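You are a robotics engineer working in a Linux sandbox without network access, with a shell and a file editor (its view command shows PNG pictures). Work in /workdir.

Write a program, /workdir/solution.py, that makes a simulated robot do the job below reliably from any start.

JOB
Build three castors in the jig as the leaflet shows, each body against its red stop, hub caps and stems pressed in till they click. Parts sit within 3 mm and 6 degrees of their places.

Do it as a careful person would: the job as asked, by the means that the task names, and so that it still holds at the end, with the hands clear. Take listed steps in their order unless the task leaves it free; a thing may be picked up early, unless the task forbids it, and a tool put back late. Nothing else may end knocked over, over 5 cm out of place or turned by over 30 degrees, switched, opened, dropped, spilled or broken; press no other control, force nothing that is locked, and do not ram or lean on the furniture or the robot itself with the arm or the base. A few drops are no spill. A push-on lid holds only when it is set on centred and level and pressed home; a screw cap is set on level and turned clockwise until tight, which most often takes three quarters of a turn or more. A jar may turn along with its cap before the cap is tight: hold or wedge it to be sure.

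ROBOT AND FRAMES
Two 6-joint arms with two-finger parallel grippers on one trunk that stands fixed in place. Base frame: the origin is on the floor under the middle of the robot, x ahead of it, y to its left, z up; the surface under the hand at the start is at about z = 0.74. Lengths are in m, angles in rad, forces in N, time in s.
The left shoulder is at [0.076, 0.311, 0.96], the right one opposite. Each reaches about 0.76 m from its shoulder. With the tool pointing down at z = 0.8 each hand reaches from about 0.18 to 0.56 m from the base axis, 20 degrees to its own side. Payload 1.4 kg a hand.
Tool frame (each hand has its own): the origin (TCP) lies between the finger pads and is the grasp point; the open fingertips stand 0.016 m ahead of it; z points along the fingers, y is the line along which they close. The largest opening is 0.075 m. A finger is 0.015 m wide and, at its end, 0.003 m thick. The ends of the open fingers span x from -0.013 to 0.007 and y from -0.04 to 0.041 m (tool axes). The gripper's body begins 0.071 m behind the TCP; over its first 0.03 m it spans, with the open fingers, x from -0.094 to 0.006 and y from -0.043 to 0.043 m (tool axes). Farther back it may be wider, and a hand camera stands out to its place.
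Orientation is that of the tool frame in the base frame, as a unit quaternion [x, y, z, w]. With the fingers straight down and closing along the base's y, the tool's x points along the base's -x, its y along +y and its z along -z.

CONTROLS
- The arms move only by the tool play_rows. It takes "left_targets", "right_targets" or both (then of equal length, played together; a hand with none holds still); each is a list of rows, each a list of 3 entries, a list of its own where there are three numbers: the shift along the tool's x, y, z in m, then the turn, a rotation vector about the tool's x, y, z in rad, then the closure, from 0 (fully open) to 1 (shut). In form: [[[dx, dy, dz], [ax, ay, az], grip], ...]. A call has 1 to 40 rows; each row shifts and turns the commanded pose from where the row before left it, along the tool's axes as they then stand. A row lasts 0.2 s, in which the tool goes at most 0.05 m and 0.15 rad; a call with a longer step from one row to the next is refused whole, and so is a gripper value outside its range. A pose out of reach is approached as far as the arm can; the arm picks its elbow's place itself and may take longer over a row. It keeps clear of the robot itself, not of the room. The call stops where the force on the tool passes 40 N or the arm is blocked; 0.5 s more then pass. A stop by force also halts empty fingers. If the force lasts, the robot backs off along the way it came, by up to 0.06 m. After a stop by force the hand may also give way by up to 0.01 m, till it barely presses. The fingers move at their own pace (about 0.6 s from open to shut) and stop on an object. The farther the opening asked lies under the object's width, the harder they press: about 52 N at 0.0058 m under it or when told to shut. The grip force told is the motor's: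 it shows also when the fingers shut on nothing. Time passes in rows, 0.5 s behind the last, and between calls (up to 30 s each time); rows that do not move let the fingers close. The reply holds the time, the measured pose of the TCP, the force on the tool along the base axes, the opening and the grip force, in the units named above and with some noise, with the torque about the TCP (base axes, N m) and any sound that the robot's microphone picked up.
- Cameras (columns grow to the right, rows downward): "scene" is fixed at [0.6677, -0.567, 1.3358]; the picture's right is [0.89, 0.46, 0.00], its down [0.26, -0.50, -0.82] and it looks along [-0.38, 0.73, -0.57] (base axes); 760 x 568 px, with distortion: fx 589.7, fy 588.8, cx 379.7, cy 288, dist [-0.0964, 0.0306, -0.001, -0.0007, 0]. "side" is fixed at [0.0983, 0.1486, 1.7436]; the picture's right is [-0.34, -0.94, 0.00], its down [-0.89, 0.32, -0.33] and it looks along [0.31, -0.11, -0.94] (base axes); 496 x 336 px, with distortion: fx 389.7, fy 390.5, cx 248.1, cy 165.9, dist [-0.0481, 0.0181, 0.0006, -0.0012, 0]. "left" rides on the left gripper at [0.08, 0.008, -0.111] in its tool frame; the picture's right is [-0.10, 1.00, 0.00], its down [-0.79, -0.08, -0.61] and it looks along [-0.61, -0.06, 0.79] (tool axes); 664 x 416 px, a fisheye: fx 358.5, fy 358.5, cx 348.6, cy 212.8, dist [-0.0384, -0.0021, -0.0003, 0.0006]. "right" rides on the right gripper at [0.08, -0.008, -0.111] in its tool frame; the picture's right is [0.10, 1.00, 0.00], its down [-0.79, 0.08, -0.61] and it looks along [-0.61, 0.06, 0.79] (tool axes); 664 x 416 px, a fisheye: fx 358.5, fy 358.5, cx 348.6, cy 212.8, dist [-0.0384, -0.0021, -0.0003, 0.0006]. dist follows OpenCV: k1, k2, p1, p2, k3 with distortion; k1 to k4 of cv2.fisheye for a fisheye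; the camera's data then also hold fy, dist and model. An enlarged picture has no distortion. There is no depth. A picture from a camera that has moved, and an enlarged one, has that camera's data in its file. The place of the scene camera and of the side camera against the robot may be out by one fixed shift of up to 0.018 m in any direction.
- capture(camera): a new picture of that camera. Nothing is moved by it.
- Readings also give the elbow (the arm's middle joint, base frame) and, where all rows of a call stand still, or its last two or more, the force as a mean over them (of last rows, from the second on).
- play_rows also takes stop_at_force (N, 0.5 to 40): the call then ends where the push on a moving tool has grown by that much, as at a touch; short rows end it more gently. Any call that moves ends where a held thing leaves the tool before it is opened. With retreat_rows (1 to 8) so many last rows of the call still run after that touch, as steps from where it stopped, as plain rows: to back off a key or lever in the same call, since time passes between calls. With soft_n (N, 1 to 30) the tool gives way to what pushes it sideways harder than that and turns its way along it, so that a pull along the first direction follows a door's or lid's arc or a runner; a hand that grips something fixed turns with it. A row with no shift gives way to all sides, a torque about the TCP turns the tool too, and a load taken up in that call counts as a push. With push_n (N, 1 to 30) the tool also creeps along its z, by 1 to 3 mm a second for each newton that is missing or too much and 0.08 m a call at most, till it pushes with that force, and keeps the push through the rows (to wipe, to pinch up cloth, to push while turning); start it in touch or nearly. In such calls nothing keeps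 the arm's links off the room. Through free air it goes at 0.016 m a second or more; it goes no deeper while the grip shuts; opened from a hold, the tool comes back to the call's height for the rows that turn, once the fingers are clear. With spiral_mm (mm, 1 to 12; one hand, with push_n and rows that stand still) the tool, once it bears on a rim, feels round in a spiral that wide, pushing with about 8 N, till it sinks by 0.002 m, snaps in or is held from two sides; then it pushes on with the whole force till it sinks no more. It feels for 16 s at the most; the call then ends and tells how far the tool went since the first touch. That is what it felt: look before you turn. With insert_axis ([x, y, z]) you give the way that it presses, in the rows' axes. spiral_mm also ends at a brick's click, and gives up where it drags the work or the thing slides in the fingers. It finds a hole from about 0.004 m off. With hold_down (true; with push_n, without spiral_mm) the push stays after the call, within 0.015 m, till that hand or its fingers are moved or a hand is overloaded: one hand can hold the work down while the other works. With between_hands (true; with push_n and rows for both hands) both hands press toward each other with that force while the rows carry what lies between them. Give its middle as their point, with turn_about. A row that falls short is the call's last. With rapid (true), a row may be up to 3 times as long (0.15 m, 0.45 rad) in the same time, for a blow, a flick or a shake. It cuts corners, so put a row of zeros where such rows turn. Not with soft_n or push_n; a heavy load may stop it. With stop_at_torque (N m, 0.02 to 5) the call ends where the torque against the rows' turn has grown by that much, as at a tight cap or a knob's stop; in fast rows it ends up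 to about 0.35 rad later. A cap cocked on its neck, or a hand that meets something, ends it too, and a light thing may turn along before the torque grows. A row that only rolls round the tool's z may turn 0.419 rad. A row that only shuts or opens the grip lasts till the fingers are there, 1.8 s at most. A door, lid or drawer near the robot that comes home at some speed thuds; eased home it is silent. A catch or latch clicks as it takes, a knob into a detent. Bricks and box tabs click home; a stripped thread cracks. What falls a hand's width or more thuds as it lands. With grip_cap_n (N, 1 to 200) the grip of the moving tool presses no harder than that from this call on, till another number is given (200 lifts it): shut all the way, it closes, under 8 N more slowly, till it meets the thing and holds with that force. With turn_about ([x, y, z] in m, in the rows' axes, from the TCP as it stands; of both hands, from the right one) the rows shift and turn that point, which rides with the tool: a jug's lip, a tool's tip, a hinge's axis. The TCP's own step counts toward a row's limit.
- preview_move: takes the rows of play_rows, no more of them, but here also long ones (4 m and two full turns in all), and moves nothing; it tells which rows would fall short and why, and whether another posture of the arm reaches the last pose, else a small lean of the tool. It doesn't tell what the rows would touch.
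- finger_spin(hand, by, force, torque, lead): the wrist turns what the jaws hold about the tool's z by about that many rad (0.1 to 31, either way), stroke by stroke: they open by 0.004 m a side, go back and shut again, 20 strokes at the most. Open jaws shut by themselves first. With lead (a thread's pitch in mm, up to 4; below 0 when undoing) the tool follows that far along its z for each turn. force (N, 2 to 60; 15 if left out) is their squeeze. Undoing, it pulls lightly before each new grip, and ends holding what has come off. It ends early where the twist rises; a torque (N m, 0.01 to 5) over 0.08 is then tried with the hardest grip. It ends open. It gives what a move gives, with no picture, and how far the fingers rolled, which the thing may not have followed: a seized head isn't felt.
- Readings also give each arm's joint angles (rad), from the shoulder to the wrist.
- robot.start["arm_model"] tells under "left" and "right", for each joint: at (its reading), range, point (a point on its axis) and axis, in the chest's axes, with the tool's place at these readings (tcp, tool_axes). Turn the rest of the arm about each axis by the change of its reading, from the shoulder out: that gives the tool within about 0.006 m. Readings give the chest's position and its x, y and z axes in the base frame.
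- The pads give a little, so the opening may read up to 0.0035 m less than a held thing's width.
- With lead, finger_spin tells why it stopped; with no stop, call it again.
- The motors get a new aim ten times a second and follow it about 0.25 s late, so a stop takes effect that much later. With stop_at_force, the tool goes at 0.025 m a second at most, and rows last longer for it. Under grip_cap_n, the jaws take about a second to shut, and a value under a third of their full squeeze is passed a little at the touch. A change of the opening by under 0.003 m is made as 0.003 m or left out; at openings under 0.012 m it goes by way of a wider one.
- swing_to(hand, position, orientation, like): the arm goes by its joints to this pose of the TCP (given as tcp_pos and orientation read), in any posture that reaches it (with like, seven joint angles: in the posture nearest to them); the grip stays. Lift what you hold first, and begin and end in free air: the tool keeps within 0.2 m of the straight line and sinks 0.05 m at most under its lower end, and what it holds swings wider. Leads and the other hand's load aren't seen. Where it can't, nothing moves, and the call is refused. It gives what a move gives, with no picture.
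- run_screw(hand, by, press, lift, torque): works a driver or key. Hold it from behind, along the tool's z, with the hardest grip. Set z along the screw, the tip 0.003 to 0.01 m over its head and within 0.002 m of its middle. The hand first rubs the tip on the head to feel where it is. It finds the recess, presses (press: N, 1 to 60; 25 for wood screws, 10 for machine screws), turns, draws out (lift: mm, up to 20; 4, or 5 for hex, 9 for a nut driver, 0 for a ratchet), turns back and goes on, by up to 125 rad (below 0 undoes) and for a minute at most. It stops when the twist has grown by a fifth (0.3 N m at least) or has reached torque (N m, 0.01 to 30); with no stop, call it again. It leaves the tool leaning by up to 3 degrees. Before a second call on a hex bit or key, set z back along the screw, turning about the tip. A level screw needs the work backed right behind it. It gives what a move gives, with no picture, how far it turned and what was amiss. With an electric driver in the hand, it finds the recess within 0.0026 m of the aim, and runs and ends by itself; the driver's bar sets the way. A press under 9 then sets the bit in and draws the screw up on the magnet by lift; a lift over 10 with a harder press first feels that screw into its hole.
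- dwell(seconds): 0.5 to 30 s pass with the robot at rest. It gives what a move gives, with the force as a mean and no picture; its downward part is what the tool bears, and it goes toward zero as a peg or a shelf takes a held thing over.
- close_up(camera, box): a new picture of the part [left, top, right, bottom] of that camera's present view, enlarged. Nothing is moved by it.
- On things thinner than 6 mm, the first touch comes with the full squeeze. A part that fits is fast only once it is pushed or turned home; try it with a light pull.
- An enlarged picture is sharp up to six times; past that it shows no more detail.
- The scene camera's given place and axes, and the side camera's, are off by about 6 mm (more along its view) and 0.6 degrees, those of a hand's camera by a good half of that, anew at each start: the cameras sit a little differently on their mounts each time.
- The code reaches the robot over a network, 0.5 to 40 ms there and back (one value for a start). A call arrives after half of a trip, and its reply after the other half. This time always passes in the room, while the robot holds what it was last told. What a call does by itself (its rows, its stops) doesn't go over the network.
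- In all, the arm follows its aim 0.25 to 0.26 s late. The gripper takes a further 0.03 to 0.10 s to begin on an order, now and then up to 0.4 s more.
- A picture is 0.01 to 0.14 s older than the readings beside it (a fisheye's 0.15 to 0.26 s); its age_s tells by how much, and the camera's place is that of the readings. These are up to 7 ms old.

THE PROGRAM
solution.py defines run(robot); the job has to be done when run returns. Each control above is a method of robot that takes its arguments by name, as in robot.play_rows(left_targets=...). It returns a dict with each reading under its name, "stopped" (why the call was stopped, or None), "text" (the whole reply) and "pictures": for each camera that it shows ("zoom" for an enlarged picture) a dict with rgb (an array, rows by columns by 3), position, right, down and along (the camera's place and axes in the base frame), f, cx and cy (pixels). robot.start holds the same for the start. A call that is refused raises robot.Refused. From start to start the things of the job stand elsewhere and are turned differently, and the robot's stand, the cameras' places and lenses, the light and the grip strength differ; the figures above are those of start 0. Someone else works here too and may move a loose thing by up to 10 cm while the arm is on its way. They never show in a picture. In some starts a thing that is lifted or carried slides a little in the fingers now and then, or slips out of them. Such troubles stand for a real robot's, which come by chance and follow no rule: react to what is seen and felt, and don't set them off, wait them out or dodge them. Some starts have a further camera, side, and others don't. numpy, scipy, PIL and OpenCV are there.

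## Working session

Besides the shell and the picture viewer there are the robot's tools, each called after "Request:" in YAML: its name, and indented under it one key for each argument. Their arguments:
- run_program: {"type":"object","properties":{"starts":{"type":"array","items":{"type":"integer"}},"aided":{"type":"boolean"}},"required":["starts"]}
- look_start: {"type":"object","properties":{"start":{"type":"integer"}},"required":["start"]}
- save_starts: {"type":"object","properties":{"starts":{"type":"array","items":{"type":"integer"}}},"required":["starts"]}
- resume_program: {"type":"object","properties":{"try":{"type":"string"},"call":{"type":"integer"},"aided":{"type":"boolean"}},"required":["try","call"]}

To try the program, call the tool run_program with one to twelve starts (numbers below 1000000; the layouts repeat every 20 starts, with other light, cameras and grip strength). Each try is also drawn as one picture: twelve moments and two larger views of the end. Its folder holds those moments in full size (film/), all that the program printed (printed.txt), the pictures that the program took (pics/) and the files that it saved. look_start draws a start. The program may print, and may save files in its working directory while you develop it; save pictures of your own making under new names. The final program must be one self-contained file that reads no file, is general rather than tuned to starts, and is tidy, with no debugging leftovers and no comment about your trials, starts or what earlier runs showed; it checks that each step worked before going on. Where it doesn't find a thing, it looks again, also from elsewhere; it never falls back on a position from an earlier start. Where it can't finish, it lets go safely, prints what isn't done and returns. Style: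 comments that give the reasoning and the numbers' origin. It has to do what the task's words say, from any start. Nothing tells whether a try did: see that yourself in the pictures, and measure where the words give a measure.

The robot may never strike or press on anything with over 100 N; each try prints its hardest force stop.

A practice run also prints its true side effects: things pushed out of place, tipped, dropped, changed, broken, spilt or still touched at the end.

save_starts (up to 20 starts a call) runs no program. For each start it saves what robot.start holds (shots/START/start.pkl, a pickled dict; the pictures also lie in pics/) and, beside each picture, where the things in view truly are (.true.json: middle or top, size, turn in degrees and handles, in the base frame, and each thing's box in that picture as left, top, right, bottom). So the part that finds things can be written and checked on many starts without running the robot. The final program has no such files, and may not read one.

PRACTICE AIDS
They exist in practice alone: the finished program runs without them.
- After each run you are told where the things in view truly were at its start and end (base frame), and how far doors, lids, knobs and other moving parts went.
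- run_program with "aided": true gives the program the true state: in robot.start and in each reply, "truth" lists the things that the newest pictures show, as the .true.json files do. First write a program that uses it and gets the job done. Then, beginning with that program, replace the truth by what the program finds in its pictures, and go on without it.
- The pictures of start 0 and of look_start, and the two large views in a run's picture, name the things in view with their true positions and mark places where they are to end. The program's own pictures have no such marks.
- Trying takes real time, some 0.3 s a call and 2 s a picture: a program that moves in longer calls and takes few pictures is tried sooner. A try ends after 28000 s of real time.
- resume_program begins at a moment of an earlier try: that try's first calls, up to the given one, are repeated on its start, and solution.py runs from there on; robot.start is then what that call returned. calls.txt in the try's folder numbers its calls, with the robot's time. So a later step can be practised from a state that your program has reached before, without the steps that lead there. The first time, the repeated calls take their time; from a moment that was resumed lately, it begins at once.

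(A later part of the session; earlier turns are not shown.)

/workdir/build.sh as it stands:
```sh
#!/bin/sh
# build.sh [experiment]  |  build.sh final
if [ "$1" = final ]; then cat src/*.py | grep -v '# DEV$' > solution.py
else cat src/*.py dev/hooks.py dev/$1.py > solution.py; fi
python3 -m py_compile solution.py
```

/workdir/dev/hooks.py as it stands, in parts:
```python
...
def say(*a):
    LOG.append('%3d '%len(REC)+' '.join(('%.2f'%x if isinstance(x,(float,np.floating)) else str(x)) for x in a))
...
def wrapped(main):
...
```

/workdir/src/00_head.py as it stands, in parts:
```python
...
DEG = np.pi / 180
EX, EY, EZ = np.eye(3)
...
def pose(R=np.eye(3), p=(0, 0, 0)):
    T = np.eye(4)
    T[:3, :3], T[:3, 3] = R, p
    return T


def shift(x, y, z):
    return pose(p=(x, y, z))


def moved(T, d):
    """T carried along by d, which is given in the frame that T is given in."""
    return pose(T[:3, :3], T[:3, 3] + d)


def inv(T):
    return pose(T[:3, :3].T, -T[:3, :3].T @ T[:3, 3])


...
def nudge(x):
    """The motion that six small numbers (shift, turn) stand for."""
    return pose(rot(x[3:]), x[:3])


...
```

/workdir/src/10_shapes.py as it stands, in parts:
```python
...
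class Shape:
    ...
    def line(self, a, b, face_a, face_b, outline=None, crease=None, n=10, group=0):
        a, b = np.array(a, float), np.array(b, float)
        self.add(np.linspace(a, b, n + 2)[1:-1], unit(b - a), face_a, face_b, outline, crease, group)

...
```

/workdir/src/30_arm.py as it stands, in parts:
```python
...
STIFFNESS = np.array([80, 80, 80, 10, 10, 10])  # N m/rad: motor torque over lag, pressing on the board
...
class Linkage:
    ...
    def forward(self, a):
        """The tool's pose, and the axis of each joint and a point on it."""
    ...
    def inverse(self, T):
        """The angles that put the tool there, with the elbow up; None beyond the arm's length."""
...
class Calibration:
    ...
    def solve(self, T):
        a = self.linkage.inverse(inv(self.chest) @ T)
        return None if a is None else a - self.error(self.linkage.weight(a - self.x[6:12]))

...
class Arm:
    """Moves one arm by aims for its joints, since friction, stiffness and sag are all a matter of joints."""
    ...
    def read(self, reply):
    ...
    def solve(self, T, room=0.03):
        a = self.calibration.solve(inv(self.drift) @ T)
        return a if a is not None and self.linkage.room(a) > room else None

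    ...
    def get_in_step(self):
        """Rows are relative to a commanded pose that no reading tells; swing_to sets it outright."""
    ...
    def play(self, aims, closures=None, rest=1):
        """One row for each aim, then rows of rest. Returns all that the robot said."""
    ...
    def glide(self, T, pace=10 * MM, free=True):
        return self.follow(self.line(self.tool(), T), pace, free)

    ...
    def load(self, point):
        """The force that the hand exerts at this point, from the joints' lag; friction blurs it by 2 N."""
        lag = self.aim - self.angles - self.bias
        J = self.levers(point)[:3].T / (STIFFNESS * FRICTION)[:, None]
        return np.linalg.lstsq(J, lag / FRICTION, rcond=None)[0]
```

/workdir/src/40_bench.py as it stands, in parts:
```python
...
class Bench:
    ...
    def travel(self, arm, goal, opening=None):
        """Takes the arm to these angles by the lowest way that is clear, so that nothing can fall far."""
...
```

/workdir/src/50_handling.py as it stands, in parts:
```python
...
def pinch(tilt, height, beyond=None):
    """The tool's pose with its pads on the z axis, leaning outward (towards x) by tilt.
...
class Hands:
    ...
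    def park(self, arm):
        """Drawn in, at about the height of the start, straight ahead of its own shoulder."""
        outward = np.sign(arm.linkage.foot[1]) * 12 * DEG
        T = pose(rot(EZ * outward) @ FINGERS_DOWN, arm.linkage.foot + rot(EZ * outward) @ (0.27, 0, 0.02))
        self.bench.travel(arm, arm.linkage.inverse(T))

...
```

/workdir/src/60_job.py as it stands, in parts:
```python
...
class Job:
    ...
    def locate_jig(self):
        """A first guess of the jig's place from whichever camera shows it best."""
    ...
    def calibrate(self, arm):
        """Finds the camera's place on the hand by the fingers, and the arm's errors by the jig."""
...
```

```bash
cd /workdir && cat src/60_job.py dev/hooks.py dev/x1.py jl.py lib.py tr.py mont.py
```

```text
# ---------------------------------------------------------------- the job

# The leaflet's order, and the height at which each part ends over the board.
LEVELS = np.cumsum([NEST_FLOOR, WHEEL_HEIGHT, BODY_HEIGHT, WHEEL_HEIGHT])
AXLE_TIP = PLATE + AXLE_LENGTH
STEPS = [(AXLE, PLATE), (WHEEL, LEVELS[0]), (BODY, LEVELS[1]), (WHEEL, LEVELS[2]), (CAP, LEVELS[3] + 0.5 * MM), (STEM, None)]


class Job:
    def __init__(self, robot):
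        self.robot = robot
        self.arms = [Arm(robot, side) for side in ('left', 'right')]
        self.bench = Bench(self.arms)
        self.hands = Hands(self.bench)
        self.castors = [[], [], []]

    # -- getting to know the place

    def locate_jig(self):
        """A first guess of the jig's place from whichever camera shows it best."""
        pictures = [Picture(data) for data in self.robot.start['pictures'].values()]
        fits = [(find_jig(p, p.read_pose), p) for p in pictures]
        fit, picture = max(fits, key=lambda f: f[0].share**2 * f[0].count)
        if fit.share < 0.5:
            raise Trouble('the jig is not to be seen')
        T = picture.read_pose @ fit.T
        jig = flat(*T[:2, 3], TABLE_Z + BOARD, heading(T[:3, 0]))
        for arm in self.arms:
            arm.calibration = Calibration(arm.linkage, inv(jig) @ arm.chest, arm.calibration.mount)

    def viewpoint(self, arm, target, distance, azimuth=0.0, slant=15 * DEG):
        """Angles from which the target shows in the clear band over the fingertips, about as wished."""
        sight = np.array([-np.sin(20 * DEG), 0, np.cos(20 * DEG)])
        obstacles = self.bench.obstacles(arm, others=False)
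        options = []
        for turn, tilt in itertools.product(np.arange(-120, 121, 15) * DEG, np.arange(-30, 51, 8) * DEG):
            R = rot(EZ * turn) @ rot(-EY * tilt) @ FINGERS_DOWN
            tool = pose(R, target - R @ (sight * distance + arm.calibration.mount[:3, 3]))
            a = arm.solve(tool, 0.15)
            if a is not None:
                options.append((wrap(turn - azimuth)**2 + 6 * (tilt + 20 * DEG - slant)**2, a, tool))
        for cost, a, tool in sorted(options, key=lambda o: o[0]):
            if tool[2, 3] > 0.11 and clearance(self.bench.hand(arm, tool, WIDEST), obstacles, 0.025) >= 0.025:
                return cost, a
        return np.inf, None

    def calibrate(self, arm):
        """Finds the camera's place on the hand by the fingers, and the arm's errors by the jig."""
        self.hands.use(arm)
        calibration, own = arm.calibration, np.sign(arm.linkage.foot[1])
        for target in ((-0.03, 0, 0), (-0.06, own * 0.08, 0), (-0.1, own * 0.15, 0)):
            a = self.viewpoint(arm, np.array(target), 0.30, slant=25 * DEG)[1]
            if a is None:
                continue
            self.bench.travel(arm, a, WIDEST)
            view = View(self.bench, arm)
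            view.pictures.append(view.take(apply(view.camera @ inv(calibration.mount), OPEN_FINGERS.samples[:, :3])))
            mount = calibration.mount
            fingers = Fit(view.pictures, OPEN_FINGERS, inv(mount), adjoint(mount) @ spread(3.5 * MM, 0.3 * DEG))
            jig = find_jig(view.pictures[0], view.pictures[0].read_pose, view.cover(jig=False))
            note('fingers', view, fingers, gap(mount, inv(fingers.T)) * 1e3)  # DEV
            note('jig', view, jig)  # DEV
            if fingers.share > 0.5 and jig.share > 0.55:
                back = adjoint(fingers.T)
                calibration.sightings.clear()
                calibration.set_mount(inv(fingers.T), back @ (fingers.cov + spread(0.2 * MM, 0.1 * DEG)**2) @ back.T)
                view.anchor(jig, learn=True)
                return
        raise Trouble(f'the {arm.side} camera does not show the jig')

    def survey(self):
        self.views = []
        for arm, spots in zip(self.arms[::-1], (((-110, -300, 30, 15), (60, -300, -20, 25), (-40, -170, 0, 10)),
                                                ((-110, -60, -30, 10), (90, -40, 20, 30), (90, 210, -20, 20), (-100, 210, 20, 5)))):
            self.calibrate(arm)
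            for x, y, azimuth, slant in spots:
                a = self.viewpoint(arm, np.array([x, y, 0]) * MM, 0.28, azimuth * DEG, slant * DEG)[1]
                if a is not None:
                    self.bench.travel(arm, a, 0.0)
                    self.views.append(View(self.bench, arm))

    # -- building

    def seat(self, nest):
        """The seat for the next part of this castor."""
        castor = self.castors[nest]
        shape, level = STEPS[len(castor)]
        y = (nest - 1) * PITCH
        if shape is STEM:
            T = castor[2].place() @ pose(rot(EY * np.pi / 2), SOCKET + EX * (STEM_PIN - STEM_LENGTH))
            return Seat(T, T[:3, 2], STEM_PIN, EZ * STEM_LENGTH, click=True)
        if shape is AXLE:
            return Seat(flat(0, y, level), -EZ, NEST_FLOOR - PLATE)
        # The first wheel is let go with the fingertips just over the ring, and sinks the last 2.5 mm.
        seat = Seat(flat(0, y, level), -EZ, AXLE_TIP - level, let_go=2.5 * MM * (len(castor) == 1), click=shape is CAP)
        seat.target[:2] = apply(castor[0].T, EZ * AXLE_LENGTH)[:2]
        return seat

    def fit_part(self, thing, nest, way):
        bench, hands, castor = self.bench, self.hands, self.castors[nest]
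        _, arm, take, tool = way
        hands.pick(arm, thing, take)
        seat = self.seat(nest)
        hands.hover(arm, tool, -seat.direction * (seat.depth - seat.let_go + 25 * MM) + EZ * 12 * MM * (thing.shape is STEM))
        view = View(bench, arm)
        view.add(hands.surroundings(arm, seat))
        hands.look_at_held(arm, view)
        if castor:
            bearer = castor[2] if thing.shape is STEM else castor[0]
            view.resting(bearer, 0.6 * MM, 2 * DEG)
            note('bearer', bearer.T[:3, 3] * 1e3, heading(bearer.T[:3, 0]) / DEG)  # DEV
            seat = self.seat(nest)
        hands.insert(arm, seat, tool)
        if seat.click:
            hands.press(arm, apply(arm.tool(), (0, 0, 12 * MM)), seat.direction, 2 * MM)
        hands.let_go(arm, -seat.direction * 12 * MM * (thing.shape is STEM))
        if thing.shape is STEM:
            thing.rest(seat.T @ inv(CRADLED), CRADLED.copy())
        else:
            thing.rest(seat.T, UPRIGHT)
        view = View(bench, arm)
        view.add(corners(thing.solids() + [t for c in castor[:1] for t in c.solids()]))
        fit = view.fit(thing, thing.T, spread(1.2 * MM, [1.5 * DEG, 1.5 * DEG, 3 * DEG]))
        note('SEATED', thing.shape.name, gap(seat.T, fit.seen)[:3] * 1e3, gap(seat.T, fit.seen)[3:] / DEG)  # DEV
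        view.resting(thing, 0.7 * MM, 3 * DEG)
        thing.nest = nest
        castor.append(thing)
        view.resting(castor[0], 0.6 * MM)

    def places(self, thing, lie):
        """Free spots on the strip of board in front of the jig, which both arms reach."""
        others = [t for t in self.bench.loose() if t is not thing]
        spots = [np.array([x, y, 0]) * MM for y in (-40, -80, 0, 40, -120, 80) for x in (-125, -150, -100)]
        yaws = [0.0] if lie is UPRIGHT and thing.shape is not BODY else np.array([0, -1, 1, -2, 2, -3, 3, -4, 4, -5, 5, 6]) * 30 * DEG
        for spot in spots:
            for yaw in yaws:
                place = flat(*spot, yaw) @ shift(-30 * MM * (lie is AXLE_LYING), 0, 0)
                if clearance(thing.solids(place @ lie), [s for t in others for s in t.solids()], 0.03) >= 0.03:
                    yield place

    def set_down(self, thing, way, place, lie):
        bench, hands = self.bench, self.hands
        _, arm, take, tool = way
        hands.pick(arm, thing, take)
        hands.hover(arm, tool, EZ * 25 * MM)
        view = View(bench, arm)
        view.add(corners(thing.solids(arm.tool() @ arm.grasp)))
        hands.look_at_held(arm, view)
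        tool = hands.bringing(arm, tool, place @ lie)
        above = moved(tool, EZ * 10 * MM)
        arm.follow(arm.line(arm.tool(), above) + arm.line(above, moved(tool, -EZ * 2.5 * MM)), 4 * MM, free=False)
        note('set down', (arm.tool()[2, 3] - tool[2, 3]) * 1e3, arm.load(tool[:3, 3]))  # DEV
        hands.let_go(arm)
        thing.rest(place, lie)

    def bring(self, thing, nest):
        hands = self.hands
        for _ in range(3):
            takes, goal = hands.takes(thing, thing.T), self.seat(nest).release()
            way = hands.transfer(thing, takes, goal)
            note('direct', thing.shape.name, thing.T[:3, 3] * 1e3, way and (way[0], way[1].side))  # DEV
            if way is not None and way[0] < 6:
                return self.fit_part(thing, nest, way)
            for place in self.places(thing, UPRIGHT):
                first = hands.transfer(thing, takes, place)
                if first is not None and hands.transfer(thing, hands.takes(thing, place), goal) is not None:
                    self.set_down(thing, first, place, UPRIGHT)
                    break
            else:
                raise Trouble('out of reach')

import pickle, time, traceback, os
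np.set_printoptions(suppress=True, linewidth=200, precision=2)
LOG=[]; REC=[]; NPIC=[0]; OUT=os.environ.get('NOTE_DIR','.')
def say(*a):
    LOG.append('%3d '%len(REC)+' '.join(('%.2f'%x if isinstance(x,(float,np.floating)) else str(x)) for x in a))
def note(what,*a):
    if a and isinstance(a[0],View):
        view,fit=a[:2]; pic=fit.pictures[-1]; NPIC[0]+=1; name='o%03d_%s'%(NPIC[0],fit.shape.name)
        d=gap(fit.guess,fit.T)
        say('  ',what,name,'n',fit.count,'share',fit.share,'moved',d[:3]*1e3,d[3:]/DEG,*a[2:])
        FITS.append(dict(name=name,what=what,pics=[p.index for p in fit.pictures],guess=fit.guess,root=fit.root,T=fit.T,camera=view.camera,share=fit.share,
                         cover=[(SOLIDS.index(s) if s in SOLIDS else -1,T) for s,T in fit.cover]))
    else: say(what,*a)
FITS=[]
SOLIDS=[s for sh in (JIG,WHEEL,BODY,AXLE,CAP,STEM) for s in sh.solids]+JIG.rings+FINGERS[-1]+FINGERS[1]+PALM
_pi=Picture.__init__
def _init(self,data):
    _pi(self,data); self.index=data.get('index')
Picture.__init__=_init
class Recorder:
    def __init__(self,robot): self._r=robot; self.start=robot.start; self.Refused=robot.Refused
    def __getattr__(self,name):
        def call(**kw):
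            r=getattr(self._r,name)(**kw)
            for p in (r.get('pictures') or {}).values(): p['index']=len(REC)+1
            q={k:v for k,v in r.items() if k not in('pictures',)}
            q['pictures']={c:{k:v for k,v in p.items() if k!='rgb'} for c,p in (r.get('pictures') or {}).items()}
            REC.append((name,kw,q))
            if r.get('stopped'): say('STOPPED',r['stopped'])
            for line in r['text'].split('\n'):
                if ':' not in line or not line.startswith(('left','right','time','chest')):
                    if name not in('capture','close_up') and line.strip(): say('TEXT',line[:200])
            return r
        return call
def finish(robot):
    open(OUT+'/log.txt','w').write('\n'.join(LOG)+'\n')
    pickle.dump(dict(start=robot.start,rec=REC,fits=FITS),open(OUT+'/rec.pkl','wb'))
def wrapped(main):
    def run(robot):
        r=Recorder(robot); t0=time.process_time()
        try: main(r)
        except Exception:
            say(traceback.format_exc()); print(traceback.format_exc()[-900:])
        say('cpu',time.process_time()-t0); finish(robot)
    return run
def main(robot):
    job=Job(robot); job.locate_jig(); B=job.bench
    for a in job.arms: a.get_in_step(); say(a.side,'lag',(a.aim-a.angles)*1e3)
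    O=np.array([0.4704,0.1449,0.749])
    def add(shape,x,y,lie=UPRIGHT):
        t=Thing(shape,flat(x*MM,y*MM,0),lie); B.things.append(t); return t
    ax=[add(AXLE,-164,-140),add(AXLE,-163,-292),add(AXLE,58,-298)]
    wh=[add(WHEEL,x,y) for x in(-120,-40,40) for y in(190,270)]
    bo=[add(BODY,x+10,-200) for x in(-110,-20,70)]
    ca=[add(CAP,130,y) for y in(45,-15,-75)]
    st=[add(STEM,99,y,CRADLED) for y in(151,206,261)]
    job.hands.park(job.arms[0]); job.survey()
    for a in job.arms: say(a.side,'bias',a.bias*1e3,'cal',a.calibration.x*1e3)
    for t in (ax[0],wh[0],bo[0],wh[2],ca[0],st[0]): job.bring(t,1)
run=wrapped(main)
exec(open('lib.py').read())
d=pickle.load(open(sys.argv[1]+'/rec.pkl','rb')); lo,hi=int(sys.argv[2]),int(sys.argv[3])
class R: pass
r=R(); r.start=d['start']; A={s:Arm(r,s) for s in('left','right')}; cmd={s:A[s].linkage.forward(A[s].angles)[0] for s in A}
np.set_printoptions(precision=1,formatter={'float':lambda x:'%6.1f'%x})
for i,(name,kw,q) in enumerate(d['rec'],1):
    if name=='swing_to':
        s=kw['hand']; cmd[s]=inv(A[s].chest)@pose(Rotation.from_quat(kw['orientation']).as_matrix(),kw['position']); A[s].read(q)
    if name=='play_rows':
        s='left' if 'left_targets' in kw else 'right'; a=A[s]; before=a.angles; aim0=a.linkage.inverse(cmd[s]); path=[]
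        for row in kw[s+'_targets']: cmd[s]=cmd[s]@nudge(np.r_[row[0],row[1]]); path.append(a.linkage.inverse(cmd[s]))
        a.read(q)
        if lo<=i<=hi: print(i,s[0],'%2d'%len(path),'daim',(path[-1]-aim0)*1e3,'dq',(a.angles-before)*1e3,'lag',(path[-1]-a.angles)*1e3)
import glob,pickle,json,time,sys
for _f in sorted(glob.glob('/workdir/src/*.py')): exec(compile(open(_f).read(),_f,'exec'))
from mont import mont
np.set_printoptions(suppress=True,linewidth=200,precision=3)
def overlay(pic,items,scale=1):
    im=cv2.resize(np.clip(pic.rgb[:,:,::-1],0,255).astype(np.uint8),None,fx=scale,fy=scale,interpolation=cv2.INTER_CUBIC)
    for shape,T,cover in items:
        P,u,n,k,g=visible_edges(pic,shape,T,cover)
        if len(P)==0: continue
        o,m=edge_candidates(pic,u,n,k,2.5); b=Fit.agreement(o,m,1.0)
        for p,q in zip(u,b): cv2.circle(im,(int(((p[0]+.5)*scale-.5)*16),int(((p[1]+.5)*scale-.5)*16)),12,(0,255,0) if q>.4 else (255,0,255),-1,cv2.LINE_AA,4)
    return im
def loadpic(path):
    d=json.load(open(path[:-4]+'.json')); d['rgb']=cv2.imread(path)[:,:,::-1].copy(); return Picture(d)
def wire(im,pic,solid,T,col=(0,255,255),scale=1):
    for p in pic.project(apply(T,solid.points)): cv2.circle(im,(int(p[0]*scale),int(p[1]*scale)),1,col,-1)
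import json,glob,numpy as np
def truth(s):
    T=[]
    for f in glob.glob(f'shots/{s}/pics/*.true.json'):
        for t in json.load(open(f))['things']:
            if not any(u['name']==t['name'] and np.allclose(u['centre'],t['centre'],atol=1e-3) for u in T): T.append(t)
    return T
if __name__=='__main__':
  for s in range(20):
    T=truth(s)
    print('==',s)
    for n in sorted(set(t['name'] for t in T)):
        print('  ',n[-5:],' '.join('(%.3f %.3f %.3f y%d t%d)'%(*t['centre'],t['yaw'],t['tilt']) for t in T if t['name']==n))
import sys, cv2, numpy as np
def mont(files, out, cols=2, scale=1.0, labels=None):
    ims=[cv2.imread(f) if isinstance(f,str) else f for f in files]
    ims=[cv2.resize(i,None,fx=scale,fy=scale,interpolation=cv2.INTER_CUBIC if scale>1 else cv2.INTER_AREA) for i in ims]
    h=max(i.shape[0] for i in ims); w=max(i.shape[1] for i in ims)
    rows=(len(ims)+cols-1)//cols
    M=np.zeros((rows*h,cols*w,3),np.uint8)
    for k,i in enumerate(ims):
        r,c=divmod(k,cols); M[r*h:r*h+i.shape[0],c*w:c*w+i.shape[1]]=i
        lab=labels[k] if labels else (files[k].split('/')[-1][:-4] if isinstance(files[k],str) else str(k))
        cv2.putText(M,lab,(c*w+3,r*h+14),cv2.FONT_HERSHEY_SIMPLEX,0.45,(0,255,255),1)
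    cv2.imwrite(out,M)
if __name__=='__main__':
    mont(sys.argv[4:],sys.argv[1],int(sys.argv[2]),float(sys.argv[3]))
```

View /workdir/start0/pics/000_scene.png

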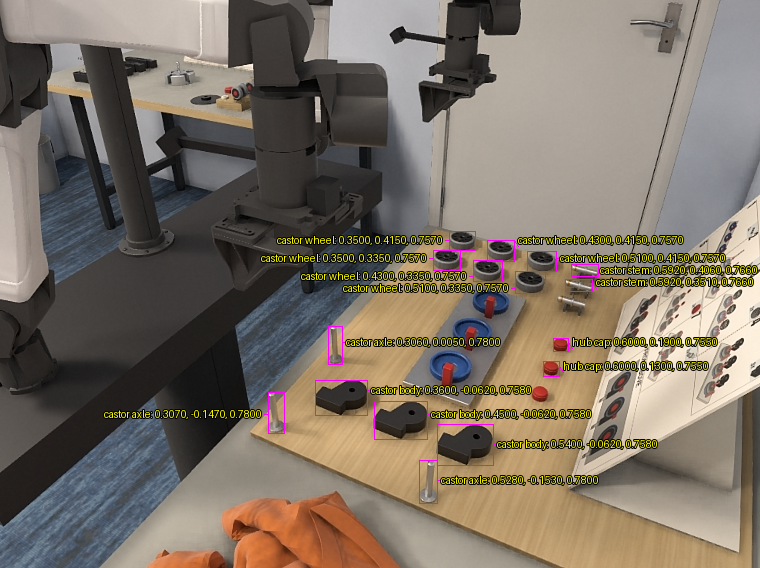

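```bash
cd /workdir && cat runs/009_start0/log.txt | cut -c1-200 | tail -70; python3 jl.py runs/009_start0 0 200
```

```text
 22    jig o012_jig n 260 share 0.90 moved [ 2.   -0.48 -0.37] [ 0.09 -0.03  0.14]
 24    jig o013_jig n 270 share 0.94 moved [-0.27  1.36 -1.67] [ 0.18  0.13 -0.06]
 24 left bias [-0.08 -2.9  -0.77  0.82 -2.32  0.15] cal [  5.1   -1.48  -1.79  -0.25  -2.58 -11.95  -0.02 -24.64   1.07   3.    29.73 -40.49   0.     0.25   0.12  -1.32   1.33   0.01   0.13  -0.04  -0
 24 right bias [-0.07 -1.3  -0.48  2.29 -2.24  0.9 ] cal [ 13.49   4.41  -0.29  -0.14  -2.34  -7.95  -1.36 -23.87  18.17  10.38  13.05  48.89   0.    -0.04   0.05  -1.65   0.08  -0.    -0.06  -0.24  -
 24 direct axle [-164. -140.    0.] (np.float64(0.07949706869831545), 'left')
 26    jig o014_jig n 176 share 0.92 moved [ 0.13 -2.38  0.47] [-0.21  0.07 -0.11]
 26    fit o015_axle n 85 share 0.79 moved [ 0.83 -1.19 -0.25] [-0.48  0.18 -0.03]
 27    jig o016_jig n 176 share 0.93 moved [-0.15 -0.01  0.06] [-0.04  0.18 -0.02]
 27    fit o017_axle n 203 share 0.70 moved [0.11 0.65 0.27] [-0.47 -0.03 -0.08]
 29    jig o018_jig n 0 share 0.00 moved [0. 0. 0.] [0. 0. 0.]
 29    fit o019_axle n 115 share 0.76 moved [0.29 0.16 1.76] [-0.68  0.29 -0.  ]
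 29 pick miss [ 1.71  1.4  -1.52] [-0.12  0.03  0.26]
 31    jig o020_jig n 0 share 0.00 moved [0. 0. 0.] [0. 0. 0.]
 31    fit o021_axle n 115 share 0.77 moved [-0.24 -0.45  2.15] [-0.8   0.21 -0.04]
 31 pick miss [ 1.53 -1.32  1.99] [ 0.58 -0.52  0.45]
 33    jig o022_jig n 0 share 0.00 moved [0. 0. 0.] [0. 0. 0.]
 33    fit o023_axle n 115 share 0.76 moved [0.37 0.52 1.85] [-0.71  0.21  0.01]
 33 pick miss [0.19 0.74 0.71] [0.47 0.17 0.65]
 35 shut 0.01 34.40
 38    jig o024_jig n 260 share 0.91 moved [-0.32  1.2   0.46] [0.   0.12 0.04]
 39    jig o025_jig n 453 share 0.80 moved [ 0.41 -0.03 -0.02] [-0.1   0.16 -0.07]
 39    held o026_axle n 134 share 0.72 moved [-0.3   0.43  0.2 ] [0.13 0.12 0.  ]
 41    jig o027_jig n 143 share 0.82 moved [0.7  0.72 0.29] [-0.14  0.36  0.08]
 41    held o028_axle n 79 share 0.82 moved [ 0.03  0.01 -0.05] [-0.    0.14 -0.  ]
 41 line up ahead 2.22 miss [ 2.03 -0.16  0.  ] askew 0.18
 43    jig o029_jig n 137 share 0.81 moved [0.63 0.47 0.6 ] [-0.17  0.35  0.08]
 43    held o030_axle n 79 share 0.74 moved [ 0.03 -0.   -0.12] [0.54 0.32 0.  ]
 43 line up ahead -1.37 miss [-0.2   0.39  0.  ] askew 0.44
 45    jig o031_jig n 147 share 0.81 moved [0.6  0.69 0.34] [-0.06  0.31  0.06]
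 45    held o032_axle n 79 share 0.80 moved [-0.03  0.04  0.19] [-0.56 -0.3   0.  ]
 45 line up ahead 4.40 miss [ 1.15 -0.24  0.  ] askew 0.90
 47    jig o033_jig n 141 share 0.81 moved [0.74 0.75 0.31] [-0.12  0.33  0.12]
 47    held o034_axle n 79 share 0.82 moved [-0.04  0.03  0.08] [-0.03 -0.14  0.  ]
 47 line up ahead 1.85 miss [ 1.5  -0.92 -0.  ] askew 0.76
 49    jig o035_jig n 146 share 0.81 moved [0.73 0.94 0.54] [-0.05  0.3   0.03]
 49    held o036_axle n 79 share 0.81 moved [ 0.08 -0.05 -0.12] [ 0.1   0.13 -0.  ]
 49 line up ahead 1.53 miss [-0.84  0.58  0.  ] askew 1.08
 51    jig o037_jig n 142 share 0.82 moved [1.07 0.76 0.37] [-0.04  0.3   0.06]
 51    held o038_axle n 79 share 0.81 moved [-0.04 -0.06 -0.09] [-0.05  0.01  0.  ]
 51 line up ahead 0.57 miss [-0.99 -0.08  0.  ] askew 1.12
 53    jig o039_jig n 140 share 0.81 moved [ 0.19 -0.89  0.22] [-0.1   0.37 -0.17]
 53    held o040_axle n 79 share 0.80 moved [0.02 0.03 0.05] [ 0.01 -0.12  0.  ]
 53 line up ahead 2.02 miss [ 1.06 -1.88  0.  ] askew 0.36
 55    jig o041_jig n 140 share 0.81 moved [ 0.39 -0.15  0.43] [-0.04  0.3  -0.1 ]
 55    held o042_axle n 79 share 0.82 moved [-0.02  0.04  0.07] [-0.04 -0.01 -0.  ]
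 55 line up ahead 0.76 miss [-0.03  1.25  0.  ] askew 0.43
 57    jig o043_jig n 142 share 0.81 moved [0.74 0.48 0.19] [-0.07  0.33  0.02]
 57    held o044_axle n 80 share 0.78 moved [ 0.13 -0.16 -0.36] [0.46 0.27 0.  ]
 57 line up ahead 1.82 miss [1.21 0.5  0.  ] askew 0.54
 58 Traceback (most recent call last):
  File "solution.py", line 1597, in run
    try: main(r)
         ~~~~^^^
  File "solution.py", line 1615, in main
    for t in (ax[0],wh[0],bo[0],wh[2],ca[0],st[0]): job.bring(t,1)
                                                    ~~~~~~~~~^^^^^
  File "solution.py", line 1548, in bring
    return self.fit_part(thing, nest, way)
           ~~~~~~~~~~~~~^^^^^^^^^^^^^^^^^^
  File "solution.py", line 1498, in fit_part
    hands.insert(arm, seat, tool)
    ~~~~~~~~~~~~^^^^^^^^^^^^^^^^^
  File "solution.py", line 1352, in insert
    joint, turn, per_metre = self.line_up(arm, seat, tool, turned)
                             ~~~~~~~~~~~~^^^^^^^^^^^^^^^^^^^^^^^^^
  File "solution.py", line 1334, in line_up
    raise Trouble('the part would not line up')
<run_path>.Trouble: the part would not line up

 58 cpu 4.18
3 l 14 daim [-407.6   83.6  -37.6  -44.6  -17.4  616.2] dq [-405.2   74.6  -30.1  -42.7  -17.1  612.0] lag [  -1.6    8.8   -7.6   -1.8   -1.8    4.1]
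4 r 17 daim [ 497.6  589.2 -487.3 -472.7 -315.6 -195.2] dq [ 495.1  576.0 -484.6 -468.8 -307.0 -194.1] lag [   2.6   13.2   -2.7   -3.9   -8.6   -1.1]
7 r 16 daim [-515.4 -348.0  552.9  267.7  329.8  689.5] dq [-509.2 -317.3  541.8  260.4  311.9  684.1] lag [  -3.6  -17.5    8.4    3.4    9.3    4.2]
9 r 14 daim [-143.7  323.8 -544.0  -52.7 -128.6 -645.7] dq [-144.8  296.4 -528.6  -49.2 -112.9 -635.1] lag [  -2.5    9.9   -7.0   -0.1   -6.4   -6.4]
11 r 11 daim [ 291.3   73.5 -129.5  189.5   88.9  -32.9] dq [ 285.6   72.1 -127.4  184.0   78.8  -37.0] lag [   3.3   11.3   -9.2    5.4    3.7   -2.4]
13 r 25 daim [-866.6 -732.8  810.6  -41.2   31.4  713.7] dq [-859.6 -709.0  794.1  -33.3   31.2  705.0] lag [  -3.7  -12.5    7.3   -2.4    3.8    6.3]
14 l 18 daim [-600.4  447.0 -409.9  -89.9   27.1  385.3] dq [-597.1  445.9 -411.5  -88.4   19.1  386.0] lag [  -5.0    9.9   -6.0   -3.2    6.3    3.5]
17 l  9 daim [-220.7  100.4  -31.9  108.0  -71.8 -269.5] dq [-223.1   96.0  -24.8   96.2  -60.6 -262.1] lag [  -2.5   14.3  -13.1    8.5   -4.9   -3.9]
19 l 13 daim [ 163.3  141.8 -235.4 -269.2  230.8  622.3] dq [ 156.8  147.6 -245.6 -257.3  222.9  615.0] lag [   3.9    8.6   -2.9   -3.4    3.0    3.4]
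21 l 18 daim [ 590.6  -53.2   47.2   94.2 -284.8 -1093.7] dq [ 588.0  -34.2   54.4   75.8 -270.3 -1081.9] lag [   6.5  -10.4  -10.1   15.1  -11.4   -8.4]
23 l 14 daim [  53.9 -330.5  559.9   41.4   69.5  477.0] dq [  58.7 -325.2  539.8   54.9   52.7  459.9] lag [   1.7  -15.7   10.0    1.6    5.3    8.8]
25 l 30 daim [-1062.9  -71.0  272.5 -606.2   18.2  -60.0] dq [-1057.9  -76.6  282.9 -602.5   16.5  -49.9] lag [  -3.4  -10.1   -0.5   -2.1    7.0   -1.4]
28 l 14 daim [   7.4  116.0   75.8 -181.9  -24.9   13.9] dq [   1.7   93.0   71.0 -177.6  -11.7    9.9] lag [   2.3   12.9    4.3   -6.3   -6.2    2.6]
30 l  8 daim [  -0.0    4.4    0.0   -3.0    9.3    0.0] dq [  -1.3    6.6    3.5   -2.2   11.9    4.0] lag [   3.6   10.6    0.8   -7.1   -8.8   -1.4]
32 l  8 daim [  -0.0   -5.2    0.0   -4.3    1.3   -0.0] dq [   1.4   -2.9    1.4   -9.7   -0.8    2.0] lag [   2.3    8.3   -0.6   -1.7   -6.6   -3.3]
34 l  3 daim [   0.0    0.0    0.0    0.0    0.0    0.0] dq [   0.8    0.3    0.3   -1.9   -3.7   -0.1] lag [   1.5    8.0   -0.9    0.2   -3.0   -3.3]
35 l  3 daim [   0.0    0.0    0.0    0.0    0.0    0.0] dq [  -0.2    0.3   -0.3    0.0   -2.1    0.0] lag [   1.6    7.7   -0.6    0.2   -0.9   -3.3]
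36 l  9 daim [   0.6  -71.4  -50.2   97.4   -0.3   -1.0] dq [   0.0  -46.5  -40.3   90.5    0.0   -0.0] lag [   2.2  -17.3  -10.5    7.1   -1.2   -4.3]
37 l 20 daim [ 518.1  185.9 -306.0  154.2  -25.7 -106.7] dq [ 519.5  156.2 -318.9  169.5  -22.3 -109.9] lag [   0.8   12.4    2.4   -8.2   -4.7   -1.0]
40 l 13 daim [   3.0   38.6   37.1  -78.5   -1.7   -2.2] dq [   1.7   41.9   38.0  -81.9   -2.1    0.0] lag [   2.2    9.1    1.5   -4.7   -4.3   -3.3]
42 l  8 daim [  -0.0   -0.0    0.0   -7.7   -2.5   -0.0] dq [   0.9    2.3   10.8  -18.3   -2.4   -1.9] lag [   1.3    6.8   -9.3    5.9   -4.3   -1.4]
44 l 12 daim [   0.4  -11.3   17.0  -10.0   11.0   15.4] dq [  -0.3  -16.3    5.9   -1.8    5.6   13.8] lag [   2.1   11.9    1.8   -2.3    1.0    0.2]
46 l  8 daim [  -0.0   -0.0    0.0   -5.8    4.4    0.0] dq [   0.9    2.9    6.4   -5.2    1.6    2.1] lag [   1.1    9.0   -4.6   -2.8    3.9   -1.9]
48 l  8 daim [  -0.0   -0.0    0.0   -7.2   -0.8    0.0] dq [   0.1    0.9   -0.6   -8.0   -3.0   -2.0] lag [   1.0    8.1   -4.0   -2.0    6.0    0.1]
50 l  8 daim [  -0.0    0.0   -0.0    1.7    1.2    0.0] dq [   0.3    0.7    3.6   -4.8    3.1    2.0] lag [   0.7    7.4   -7.5    4.5    4.1   -1.9]
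52 l 15 daim [  -8.3   13.1  -20.7   32.0    1.1  -13.9] dq [  -5.7   11.0  -27.4   38.1    3.8  -13.9] lag [  -2.0    9.5   -0.8   -1.6    1.4   -1.9]
54 l  8 daim [   0.0    0.0   -0.0   -7.0   -3.2   -0.0] dq [   0.2    0.5    4.9  -12.2   -9.0   -0.0] lag [  -2.1    9.0   -5.8    3.7    7.1   -1.9]
56 l 12 daim [   2.2    0.7   -2.0   11.0    1.7    1.3] dq [   2.1    1.5   -8.7   14.5    0.5   -0.1] lag [  -2.0    8.1    1.0    0.2    8.4   -0.4]
58 l  8 daim [   0.0    0.0   -0.0   -4.8    4.1    0.0] dq [  -1.5    2.8    3.3   -0.6    4.8   -1.9] lag [  -0.6    5.3   -2.3   -4.0    7.7    1.5]
```

```bash
cd /workdir && cat > dev/x2.py <<'EOF'
def main(robot):
    job=Job(robot); job.locate_jig(); B=job.bench
    for a in job.arms: a.get_in_step()
    arm=job.arms[0]
    job.hands.park(job.arms[1]); job.calibrate(arm)
    T=shift(0,0,0.10)@pinch(15*DEG,0.03)
    B.travel(arm,arm.solve(moved(T,EZ*0.03)),0.03); arm.glide(T)
    say('MARK dwell')
    for s in (0.5,0.5,0.5,1,2,5,5): arm.read(robot.dwell(seconds=s))
    say('MARK zero rows')
    for n in (1,1,3,10,30): arm.play([],rest=n)
    for j in range(6):
        say('MARK stair',j)
        e=np.eye(6)[j]
        for way,n in ((1,14),(-1,24),(1,24)):
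            for k in range(n): arm.play([arm.aim+way*2e-3*e],rest=1)
        say('MARK jumps',j)
        for way in (-1,-1,-1,-1,1,1,1,1,-1,-1,-1): arm.play([arm.aim+way*10e-3*e],rest=2)
run=wrapped(main)
EOF
./build.sh x2 && cat > jl.py <<'EOF'
exec(open('/workdir/lib.py').read())
def jointlog(folder):
    d=pickle.load(open(folder+'/rec.pkl','rb'))
    class R: pass
    r=R(); r.start=d['start']; A={s:Arm(r,s) for s in('left','right')}; cmd={s:A[s].linkage.forward(A[s].angles)[0] for s in A}
    out=[]; s='left'
    for i,(name,kw,q) in enumerate(d['rec'],1):
        if name=='swing_to':
            s=kw['hand']; cmd[s]=inv(A[s].chest)@pose(Rotation.from_quat(kw['orientation']).as_matrix(),kw['position']); A[s].read(q)
        if name in('play_rows','dwell'):
            if name=='play_rows': s='left' if 'left_targets' in kw else 'right'
            a=A[s]; before=a.angles; aim0=a.linkage.inverse(cmd[s]); path=[aim0]
            for row in kw.get(s+'_targets',[]): cmd[s]=cmd[s]@nudge(np.r_[row[0],row[1]]); path.append(a.linkage.inverse(cmd[s]))
            a.read(q)
            T,axes,points=a.linkage.forward(a.angles); J=np.hstack([np.cross(axes,T[:3,3]-points),axes])
            tau=J@np.r_[q[s+'_force'],q[s+'_ft_torque']]
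            out.append(dict(i=i,s=s,n=len(path)-1,aim0=aim0,aim=path[-1],before=before,q=a.angles,tau=tau,t=q['time_s'],path=path,name=name,reply=q))
    return out
if __name__=='__main__':
    lo,hi=int(sys.argv[2]),int(sys.argv[3])
    np.set_printoptions(precision=1,formatter={'float':lambda x:'%5.1f'%x})
    for o in jointlog(sys.argv[1]):
        if lo<=o['i']<=hi: print(o['i'],o['s'][0],'%2d'%o['n'],'da',(o['aim']-o['aim0'])*1e3,'dq',(o['q']-o['before'])*1e3,'lag',(o['aim']-o['q'])*1e3,*(['F',-o['tau']/STIFFNESS*1e3] if len(sys.argv)>4 else []))
EOF
python3 jl.py runs/009_start0 28 58 f
```

```text
28 l 14 da [  7.4 116.0  75.8 -181.9 -24.9  13.9] dq [  1.7  93.0  71.0 -177.6 -11.7   9.9] lag [  2.3  12.9   4.3  -6.3  -6.2   2.6] F [ -0.2   2.1   0.5  -5.4  -4.2   1.3]
30 l  8 da [ -0.0   4.4   0.0  -3.0   9.3   0.0] dq [ -1.3   6.6   3.5  -2.2  11.9   4.0] lag [  3.6  10.6   0.8  -7.1  -8.8  -1.4] F [  3.0   3.2  -2.5 -28.3   6.4  -3.2]
32 l  8 da [ -0.0  -5.2   0.0  -4.3   1.3  -0.0] dq [  1.4  -2.9   1.4  -9.7  -0.8   2.0] lag [  2.3   8.3  -0.6  -1.7  -6.6  -3.3] F [  4.2   6.4   4.4   5.0  15.7  -8.3]
34 l  3 da [  0.0   0.0   0.0   0.0   0.0   0.0] dq [  0.8   0.3   0.3  -1.9  -3.7  -0.1] lag [  1.5   8.0  -0.9   0.2  -3.0  -3.3] F [ -0.7   0.5  -2.9 -17.4  -3.7   0.5]
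35 l  3 da [  0.0   0.0   0.0   0.0   0.0   0.0] dq [ -0.2   0.3  -0.3   0.0  -2.1   0.0] lag [  1.6   7.7  -0.6   0.2  -0.9  -3.3] F [ -2.1   2.3  -0.2  -8.9  -9.3   5.8]
36 l  9 da [  0.6 -71.4 -50.2  97.4  -0.3  -1.0] dq [  0.0 -46.5 -40.3  90.5   0.0  -0.0] lag [  2.2 -17.3 -10.5   7.1  -1.2  -4.3] F [ -4.1  -5.6  -4.9  -8.7 -12.7   1.4]
37 l 20 da [518.1 185.9 -306.0 154.2 -25.7 -106.7] dq [519.5 156.2 -318.9 169.5 -22.3 -109.9] lag [  0.8  12.4   2.4  -8.2  -4.7  -1.0] F [  2.1   7.5   4.7   2.0   8.6  -3.5]
40 l 13 da [  3.0  38.6  37.1 -78.5  -1.7  -2.2] dq [  1.7  41.9  38.0 -81.9  -2.1   0.0] lag [  2.2   9.1   1.5  -4.7  -4.3  -3.3] F [ -0.1   6.9   5.2  11.2  -6.5   2.0]
42 l  8 da [ -0.0  -0.0   0.0  -7.7  -2.5  -0.0] dq [  0.9   2.3  10.8 -18.3  -2.4  -1.9] lag [  1.3   6.8  -9.3   5.9  -4.3  -1.4] F [ -4.2   1.9   2.3   7.5 -17.3   0.5]
44 l 12 da [  0.4 -11.3  17.0 -10.0  11.0  15.4] dq [ -0.3 -16.3   5.9  -1.8   5.6  13.8] lag [  2.1  11.9   1.8  -2.3   1.0   0.2] F [  5.2   8.9   5.5   5.8  19.4  -1.1]
46 l  8 da [ -0.0  -0.0   0.0  -5.8   4.4   0.0] dq [  0.9   2.9   6.4  -5.2   1.6   2.1] lag [  1.1   9.0  -4.6  -2.8   3.9  -1.9] F [  0.4   2.4  -1.2 -18.7   0.3   5.0]
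48 l  8 da [ -0.0  -0.0   0.0  -7.2  -0.8   0.0] dq [  0.1   0.9  -0.6  -8.0  -3.0  -2.0] lag [  1.0   8.1  -4.0  -2.0   6.0   0.1] F [  2.0   5.3   1.1 -13.6   8.8  -1.6]
50 l  8 da [ -0.0   0.0  -0.0   1.7   1.2   0.0] dq [  0.3   0.7   3.6  -4.8   3.1   2.0] lag [  0.7   7.4  -7.5   4.5   4.1  -1.9] F [  2.9   0.7   0.5  -1.7   9.2  -1.6]
52 l 15 da [ -8.3  13.1 -20.7  32.0   1.1 -13.9] dq [ -5.7  11.0 -27.4  38.1   3.8 -13.9] lag [ -2.0   9.5  -0.8  -1.6   1.4  -1.9] F [ -1.1  12.8   8.7  12.1  -1.0  -3.9]
54 l  8 da [  0.0   0.0  -0.0  -7.0  -3.2  -0.0] dq [  0.2   0.5   4.9 -12.2  -9.0  -0.0] lag [ -2.1   9.0  -5.8   3.7   7.1  -1.9] F [ -1.6  -1.6  -5.7 -34.3  -1.6   1.1]
56 l 12 da [  2.2   0.7  -2.0  11.0   1.7   1.3] dq [  2.1   1.5  -8.7  14.5   0.5  -0.1] lag [ -2.0   8.1   1.0   0.2   8.4  -0.4] F [ -5.6  -3.9  -5.5 -24.6 -13.0   3.1]
58 l  8 da [  0.0   0.0  -0.0  -4.8   4.1   0.0] dq [ -1.5   2.8   3.3  -0.6   4.8  -1.9] lag [ -0.6   5.3  -2.3  -4.0   7.7   1.5] F [  5.9  -2.0  -4.3 -24.8  18.0  -5.0]
```

Request:
run_program:
  starts: [0]

```text
start 0: the program ran to its end; ended at 462 s after 458 calls; force stops 0; side effects: none; picture: runs/010_start0/film.png
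truly, at the start (base frame, m): castor axle middle [0.306, 0.005, 0.78], turned -144.0 degrees; castor wheel middle [0.35, 0.415, 0.757], turned -90.0 degrees; castor wheel middle [0.35, 0.335, 0.757], turned -90.0 degrees; castor body middle [0.36, -0.062, 0.758], turned -90.0 degrees; castor axle middle [0.307, -0.147, 0.78], turned -175.0 degrees; castor wheel middle [0.43, 0.415, 0.757], turned -90.0 degrees; castor wheel middle [0.43, 0.335, 0.757], turned -90.0 degrees; castor body middle [0.45, -0.062, 0.758], turned -90.0 degrees; castor axle middle [0.528, -0.153, 0.78], turned -54.0 degrees; castor wheel middle [0.51, 0.415, 0.757], turned -90.0 degrees; castor wheel middle [0.51, 0.335, 0.757], turned -90.0 degrees; castor body middle [0.54, -0.062, 0.758], turned -90.0 degrees; hub cap middle [0.6, 0.19, 0.755], turned -90.0 degrees; castor stem middle [0.592, 0.406, 0.766], turned -90.0 degrees; hub cap middle [0.6, 0.13, 0.755], turned -90.0 degrees; castor stem middle [0.592, 0.351, 0.766], turned -90.0 degrees
truly, at the end (base frame, m): castor axle middle [0.306, 0.005, 0.78], turned -144.0 degrees; castor wheel middle [0.35, 0.415, 0.757], turned -90.0 degrees; castor wheel middle [0.35, 0.335, 0.757], turned -90.0 degrees; castor body middle [0.36, -0.062, 0.758], turned -90.0 degrees; castor axle middle [0.307, -0.147, 0.78], turned -175.0 degrees; castor wheel middle [0.43, 0.415, 0.757], turned -90.0 degrees; castor wheel middle [0.43, 0.335, 0.757], turned -90.0 degrees; castor body middle [0.45, -0.062, 0.758], turned -90.0 degrees; castor axle middle [0.528, -0.153, 0.78], turned -54.0 degrees; castor wheel middle [0.51, 0.415, 0.757], turned -90.0 degrees; castor wheel middle [0.51, 0.335, 0.757], turned -90.0 degrees; castor body middle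 [0.54, -0.062, 0.758], turned -90.0 degrees; hub cap middle [0.6, 0.19, 0.755], turned -90.0 degrees; castor stem middle [0.592, 0.406, 0.766], turned -90.0 degrees; hub cap middle [0.6, 0.13, 0.755], turned -90.0 degrees; castor stem middle [0.592, 0.351, 0.766], turned -90.0 degrees
```

```bash
cd /workdir && grep MARK runs/010_start0/log.txt | tr '\n' ';'; cat > p1.py <<'EOF'
exec(open('jl.py').read().split("if __name__")[0])
import importlib.util
print(importlib.util.find_spec('matplotlib'))
L=[o for o in jointlog(sys.argv[1]) if o['i']>=int(sys.argv[2])]
aim=np.array([o['aim'] for o in L]); q=np.array([o['q'] for o in L]); i=np.array([o['i'] for o in L])
W,H=1500,160
im=np.full((H*6,W,3),255,np.uint8)
for j in range(6):
    a=(aim[:,j]-aim[0,j])*1e3; b=(q[:,j]-aim[0,j])*1e3
    x=((i-i[0])*(W-10)/(i[-1]-i[0])).astype(int)+5
    f=lambda v:(j*H+H/2-v*1.9).astype(int)
    for g in range(-40,41,10): cv2.line(im,(0,int(f(np.array(g)))),(W,int(f(np.array(g)))),(230,230,230))
    cv2.polylines(im,[np.c_[x,f(a)].astype(np.int32)],False,(255,0,0)); cv2.polylines(im,[np.c_[x,f(b)].astype(np.int32)],False,(0,0,255))
cv2.imwrite('tmp/p1.png',im)
EOF
python3 p1.py runs/010_start0 9; python3 jl.py runs/010_start0 8 22
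```

```text
  8 MARK dwell; 15 MARK zero rows; 20 MARK stair 0; 82 MARK jumps 0; 93 MARK stair 1;155 MARK jumps 1;166 MARK stair 2;228 MARK jumps 2;239 MARK stair 3;301 MARK jumps 3;312 MARK stair 4;374 MARK jumps 4;385 MARK stair 5;447 MARK jumps 5;None
8 l  9 da [ -7.9  31.7  93.5 -114.5  -9.0  14.1] dq [ -4.5   9.4  88.3 -117.4  -1.8  10.0] lag [ -1.4   8.1   7.8  -7.5  -1.9   3.4]
9 l  0 da [  0.0   0.0   0.0   0.0   0.0   0.0] dq [ -0.0   0.2   0.0  -0.1   0.0   0.0] lag [ -1.4   7.9   7.8  -7.5  -1.9   3.4]
10 l  0 da [  0.0   0.0   0.0   0.0   0.0   0.0] dq [  0.0   0.0   0.0   0.0   0.0   0.0] lag [ -1.4   7.9   7.8  -7.5  -1.9   3.4]
11 l  0 da [  0.0   0.0   0.0   0.0   0.0   0.0] dq [ -0.0   0.2   0.0  -0.1   0.0   0.0] lag [ -1.4   7.8   7.7  -7.4  -1.9   3.4]
12 l  0 da [  0.0   0.0   0.0   0.0   0.0   0.0] dq [ -0.0   0.2   0.0  -0.1   0.0   0.0] lag [ -1.4   7.6   7.7  -7.3  -1.9   3.4]
13 l  0 da [  0.0   0.0   0.0   0.0   0.0   0.0] dq [ -0.1  -0.1   0.5  -0.4  -0.0  -0.0] lag [ -1.3   7.6   7.2  -6.9  -1.8   3.5]
14 l  0 da [  0.0   0.0   0.0   0.0   0.0   0.0] dq [ -0.1   0.3   0.2   0.0  -0.0   0.0] lag [ -1.2   7.3   6.9  -6.9  -1.8   3.5]
15 l  0 da [  0.0   0.0   0.0   0.0   0.0   0.0] dq [ -0.1   1.0  -0.3   0.3  -0.0  -0.0] lag [ -1.2   6.3   7.2  -7.3  -1.8   3.5]
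16 l  1 da [  0.0   0.0   0.0   0.0   0.0   0.0] dq [  0.0   0.0   0.0   0.0   0.0   0.0] lag [ -1.2   6.3   7.2  -7.3  -1.8   3.5]
17 l  1 da [  0.0   0.0   0.0   0.0   0.0   0.0] dq [  0.0   0.0   0.0   0.0   0.0   0.0] lag [ -1.2   6.3   7.2  -7.3  -1.8   3.5]
18 l  3 da [  0.0   0.0   0.0   0.0   0.0   0.0] dq [ -0.0   0.2   0.0  -0.1   0.0   0.0] lag [ -1.2   6.1   7.2  -7.2  -1.8   3.5]
19 l 10 da [  0.0   0.0   0.0   0.0   0.0   0.0] dq [ -0.0   0.2   0.0  -0.1   0.0   0.0] lag [ -1.2   5.9   7.1  -7.1  -1.8   3.5]
20 l 30 da [  0.0   0.0   0.0   0.0   0.0   0.0] dq [ -0.1   0.3   0.2   0.0  -0.0   2.0] lag [ -1.1   5.6   6.9  -7.1  -1.8   1.5]
21 l  2 da [  2.0  -0.0   0.0  -0.0   0.0   0.0] dq [  0.2   0.2   0.1  -0.0   0.1  -0.0] lag [  0.8   5.5   6.8  -7.1  -1.8   1.5]
22 l  2 da [  2.0   0.0  -0.0   0.0   0.0   0.0] dq [  2.3  -0.9   0.7  -0.7  -0.3  -1.9] lag [  0.5   6.3   6.1  -6.4  -1.5   3.4]
```

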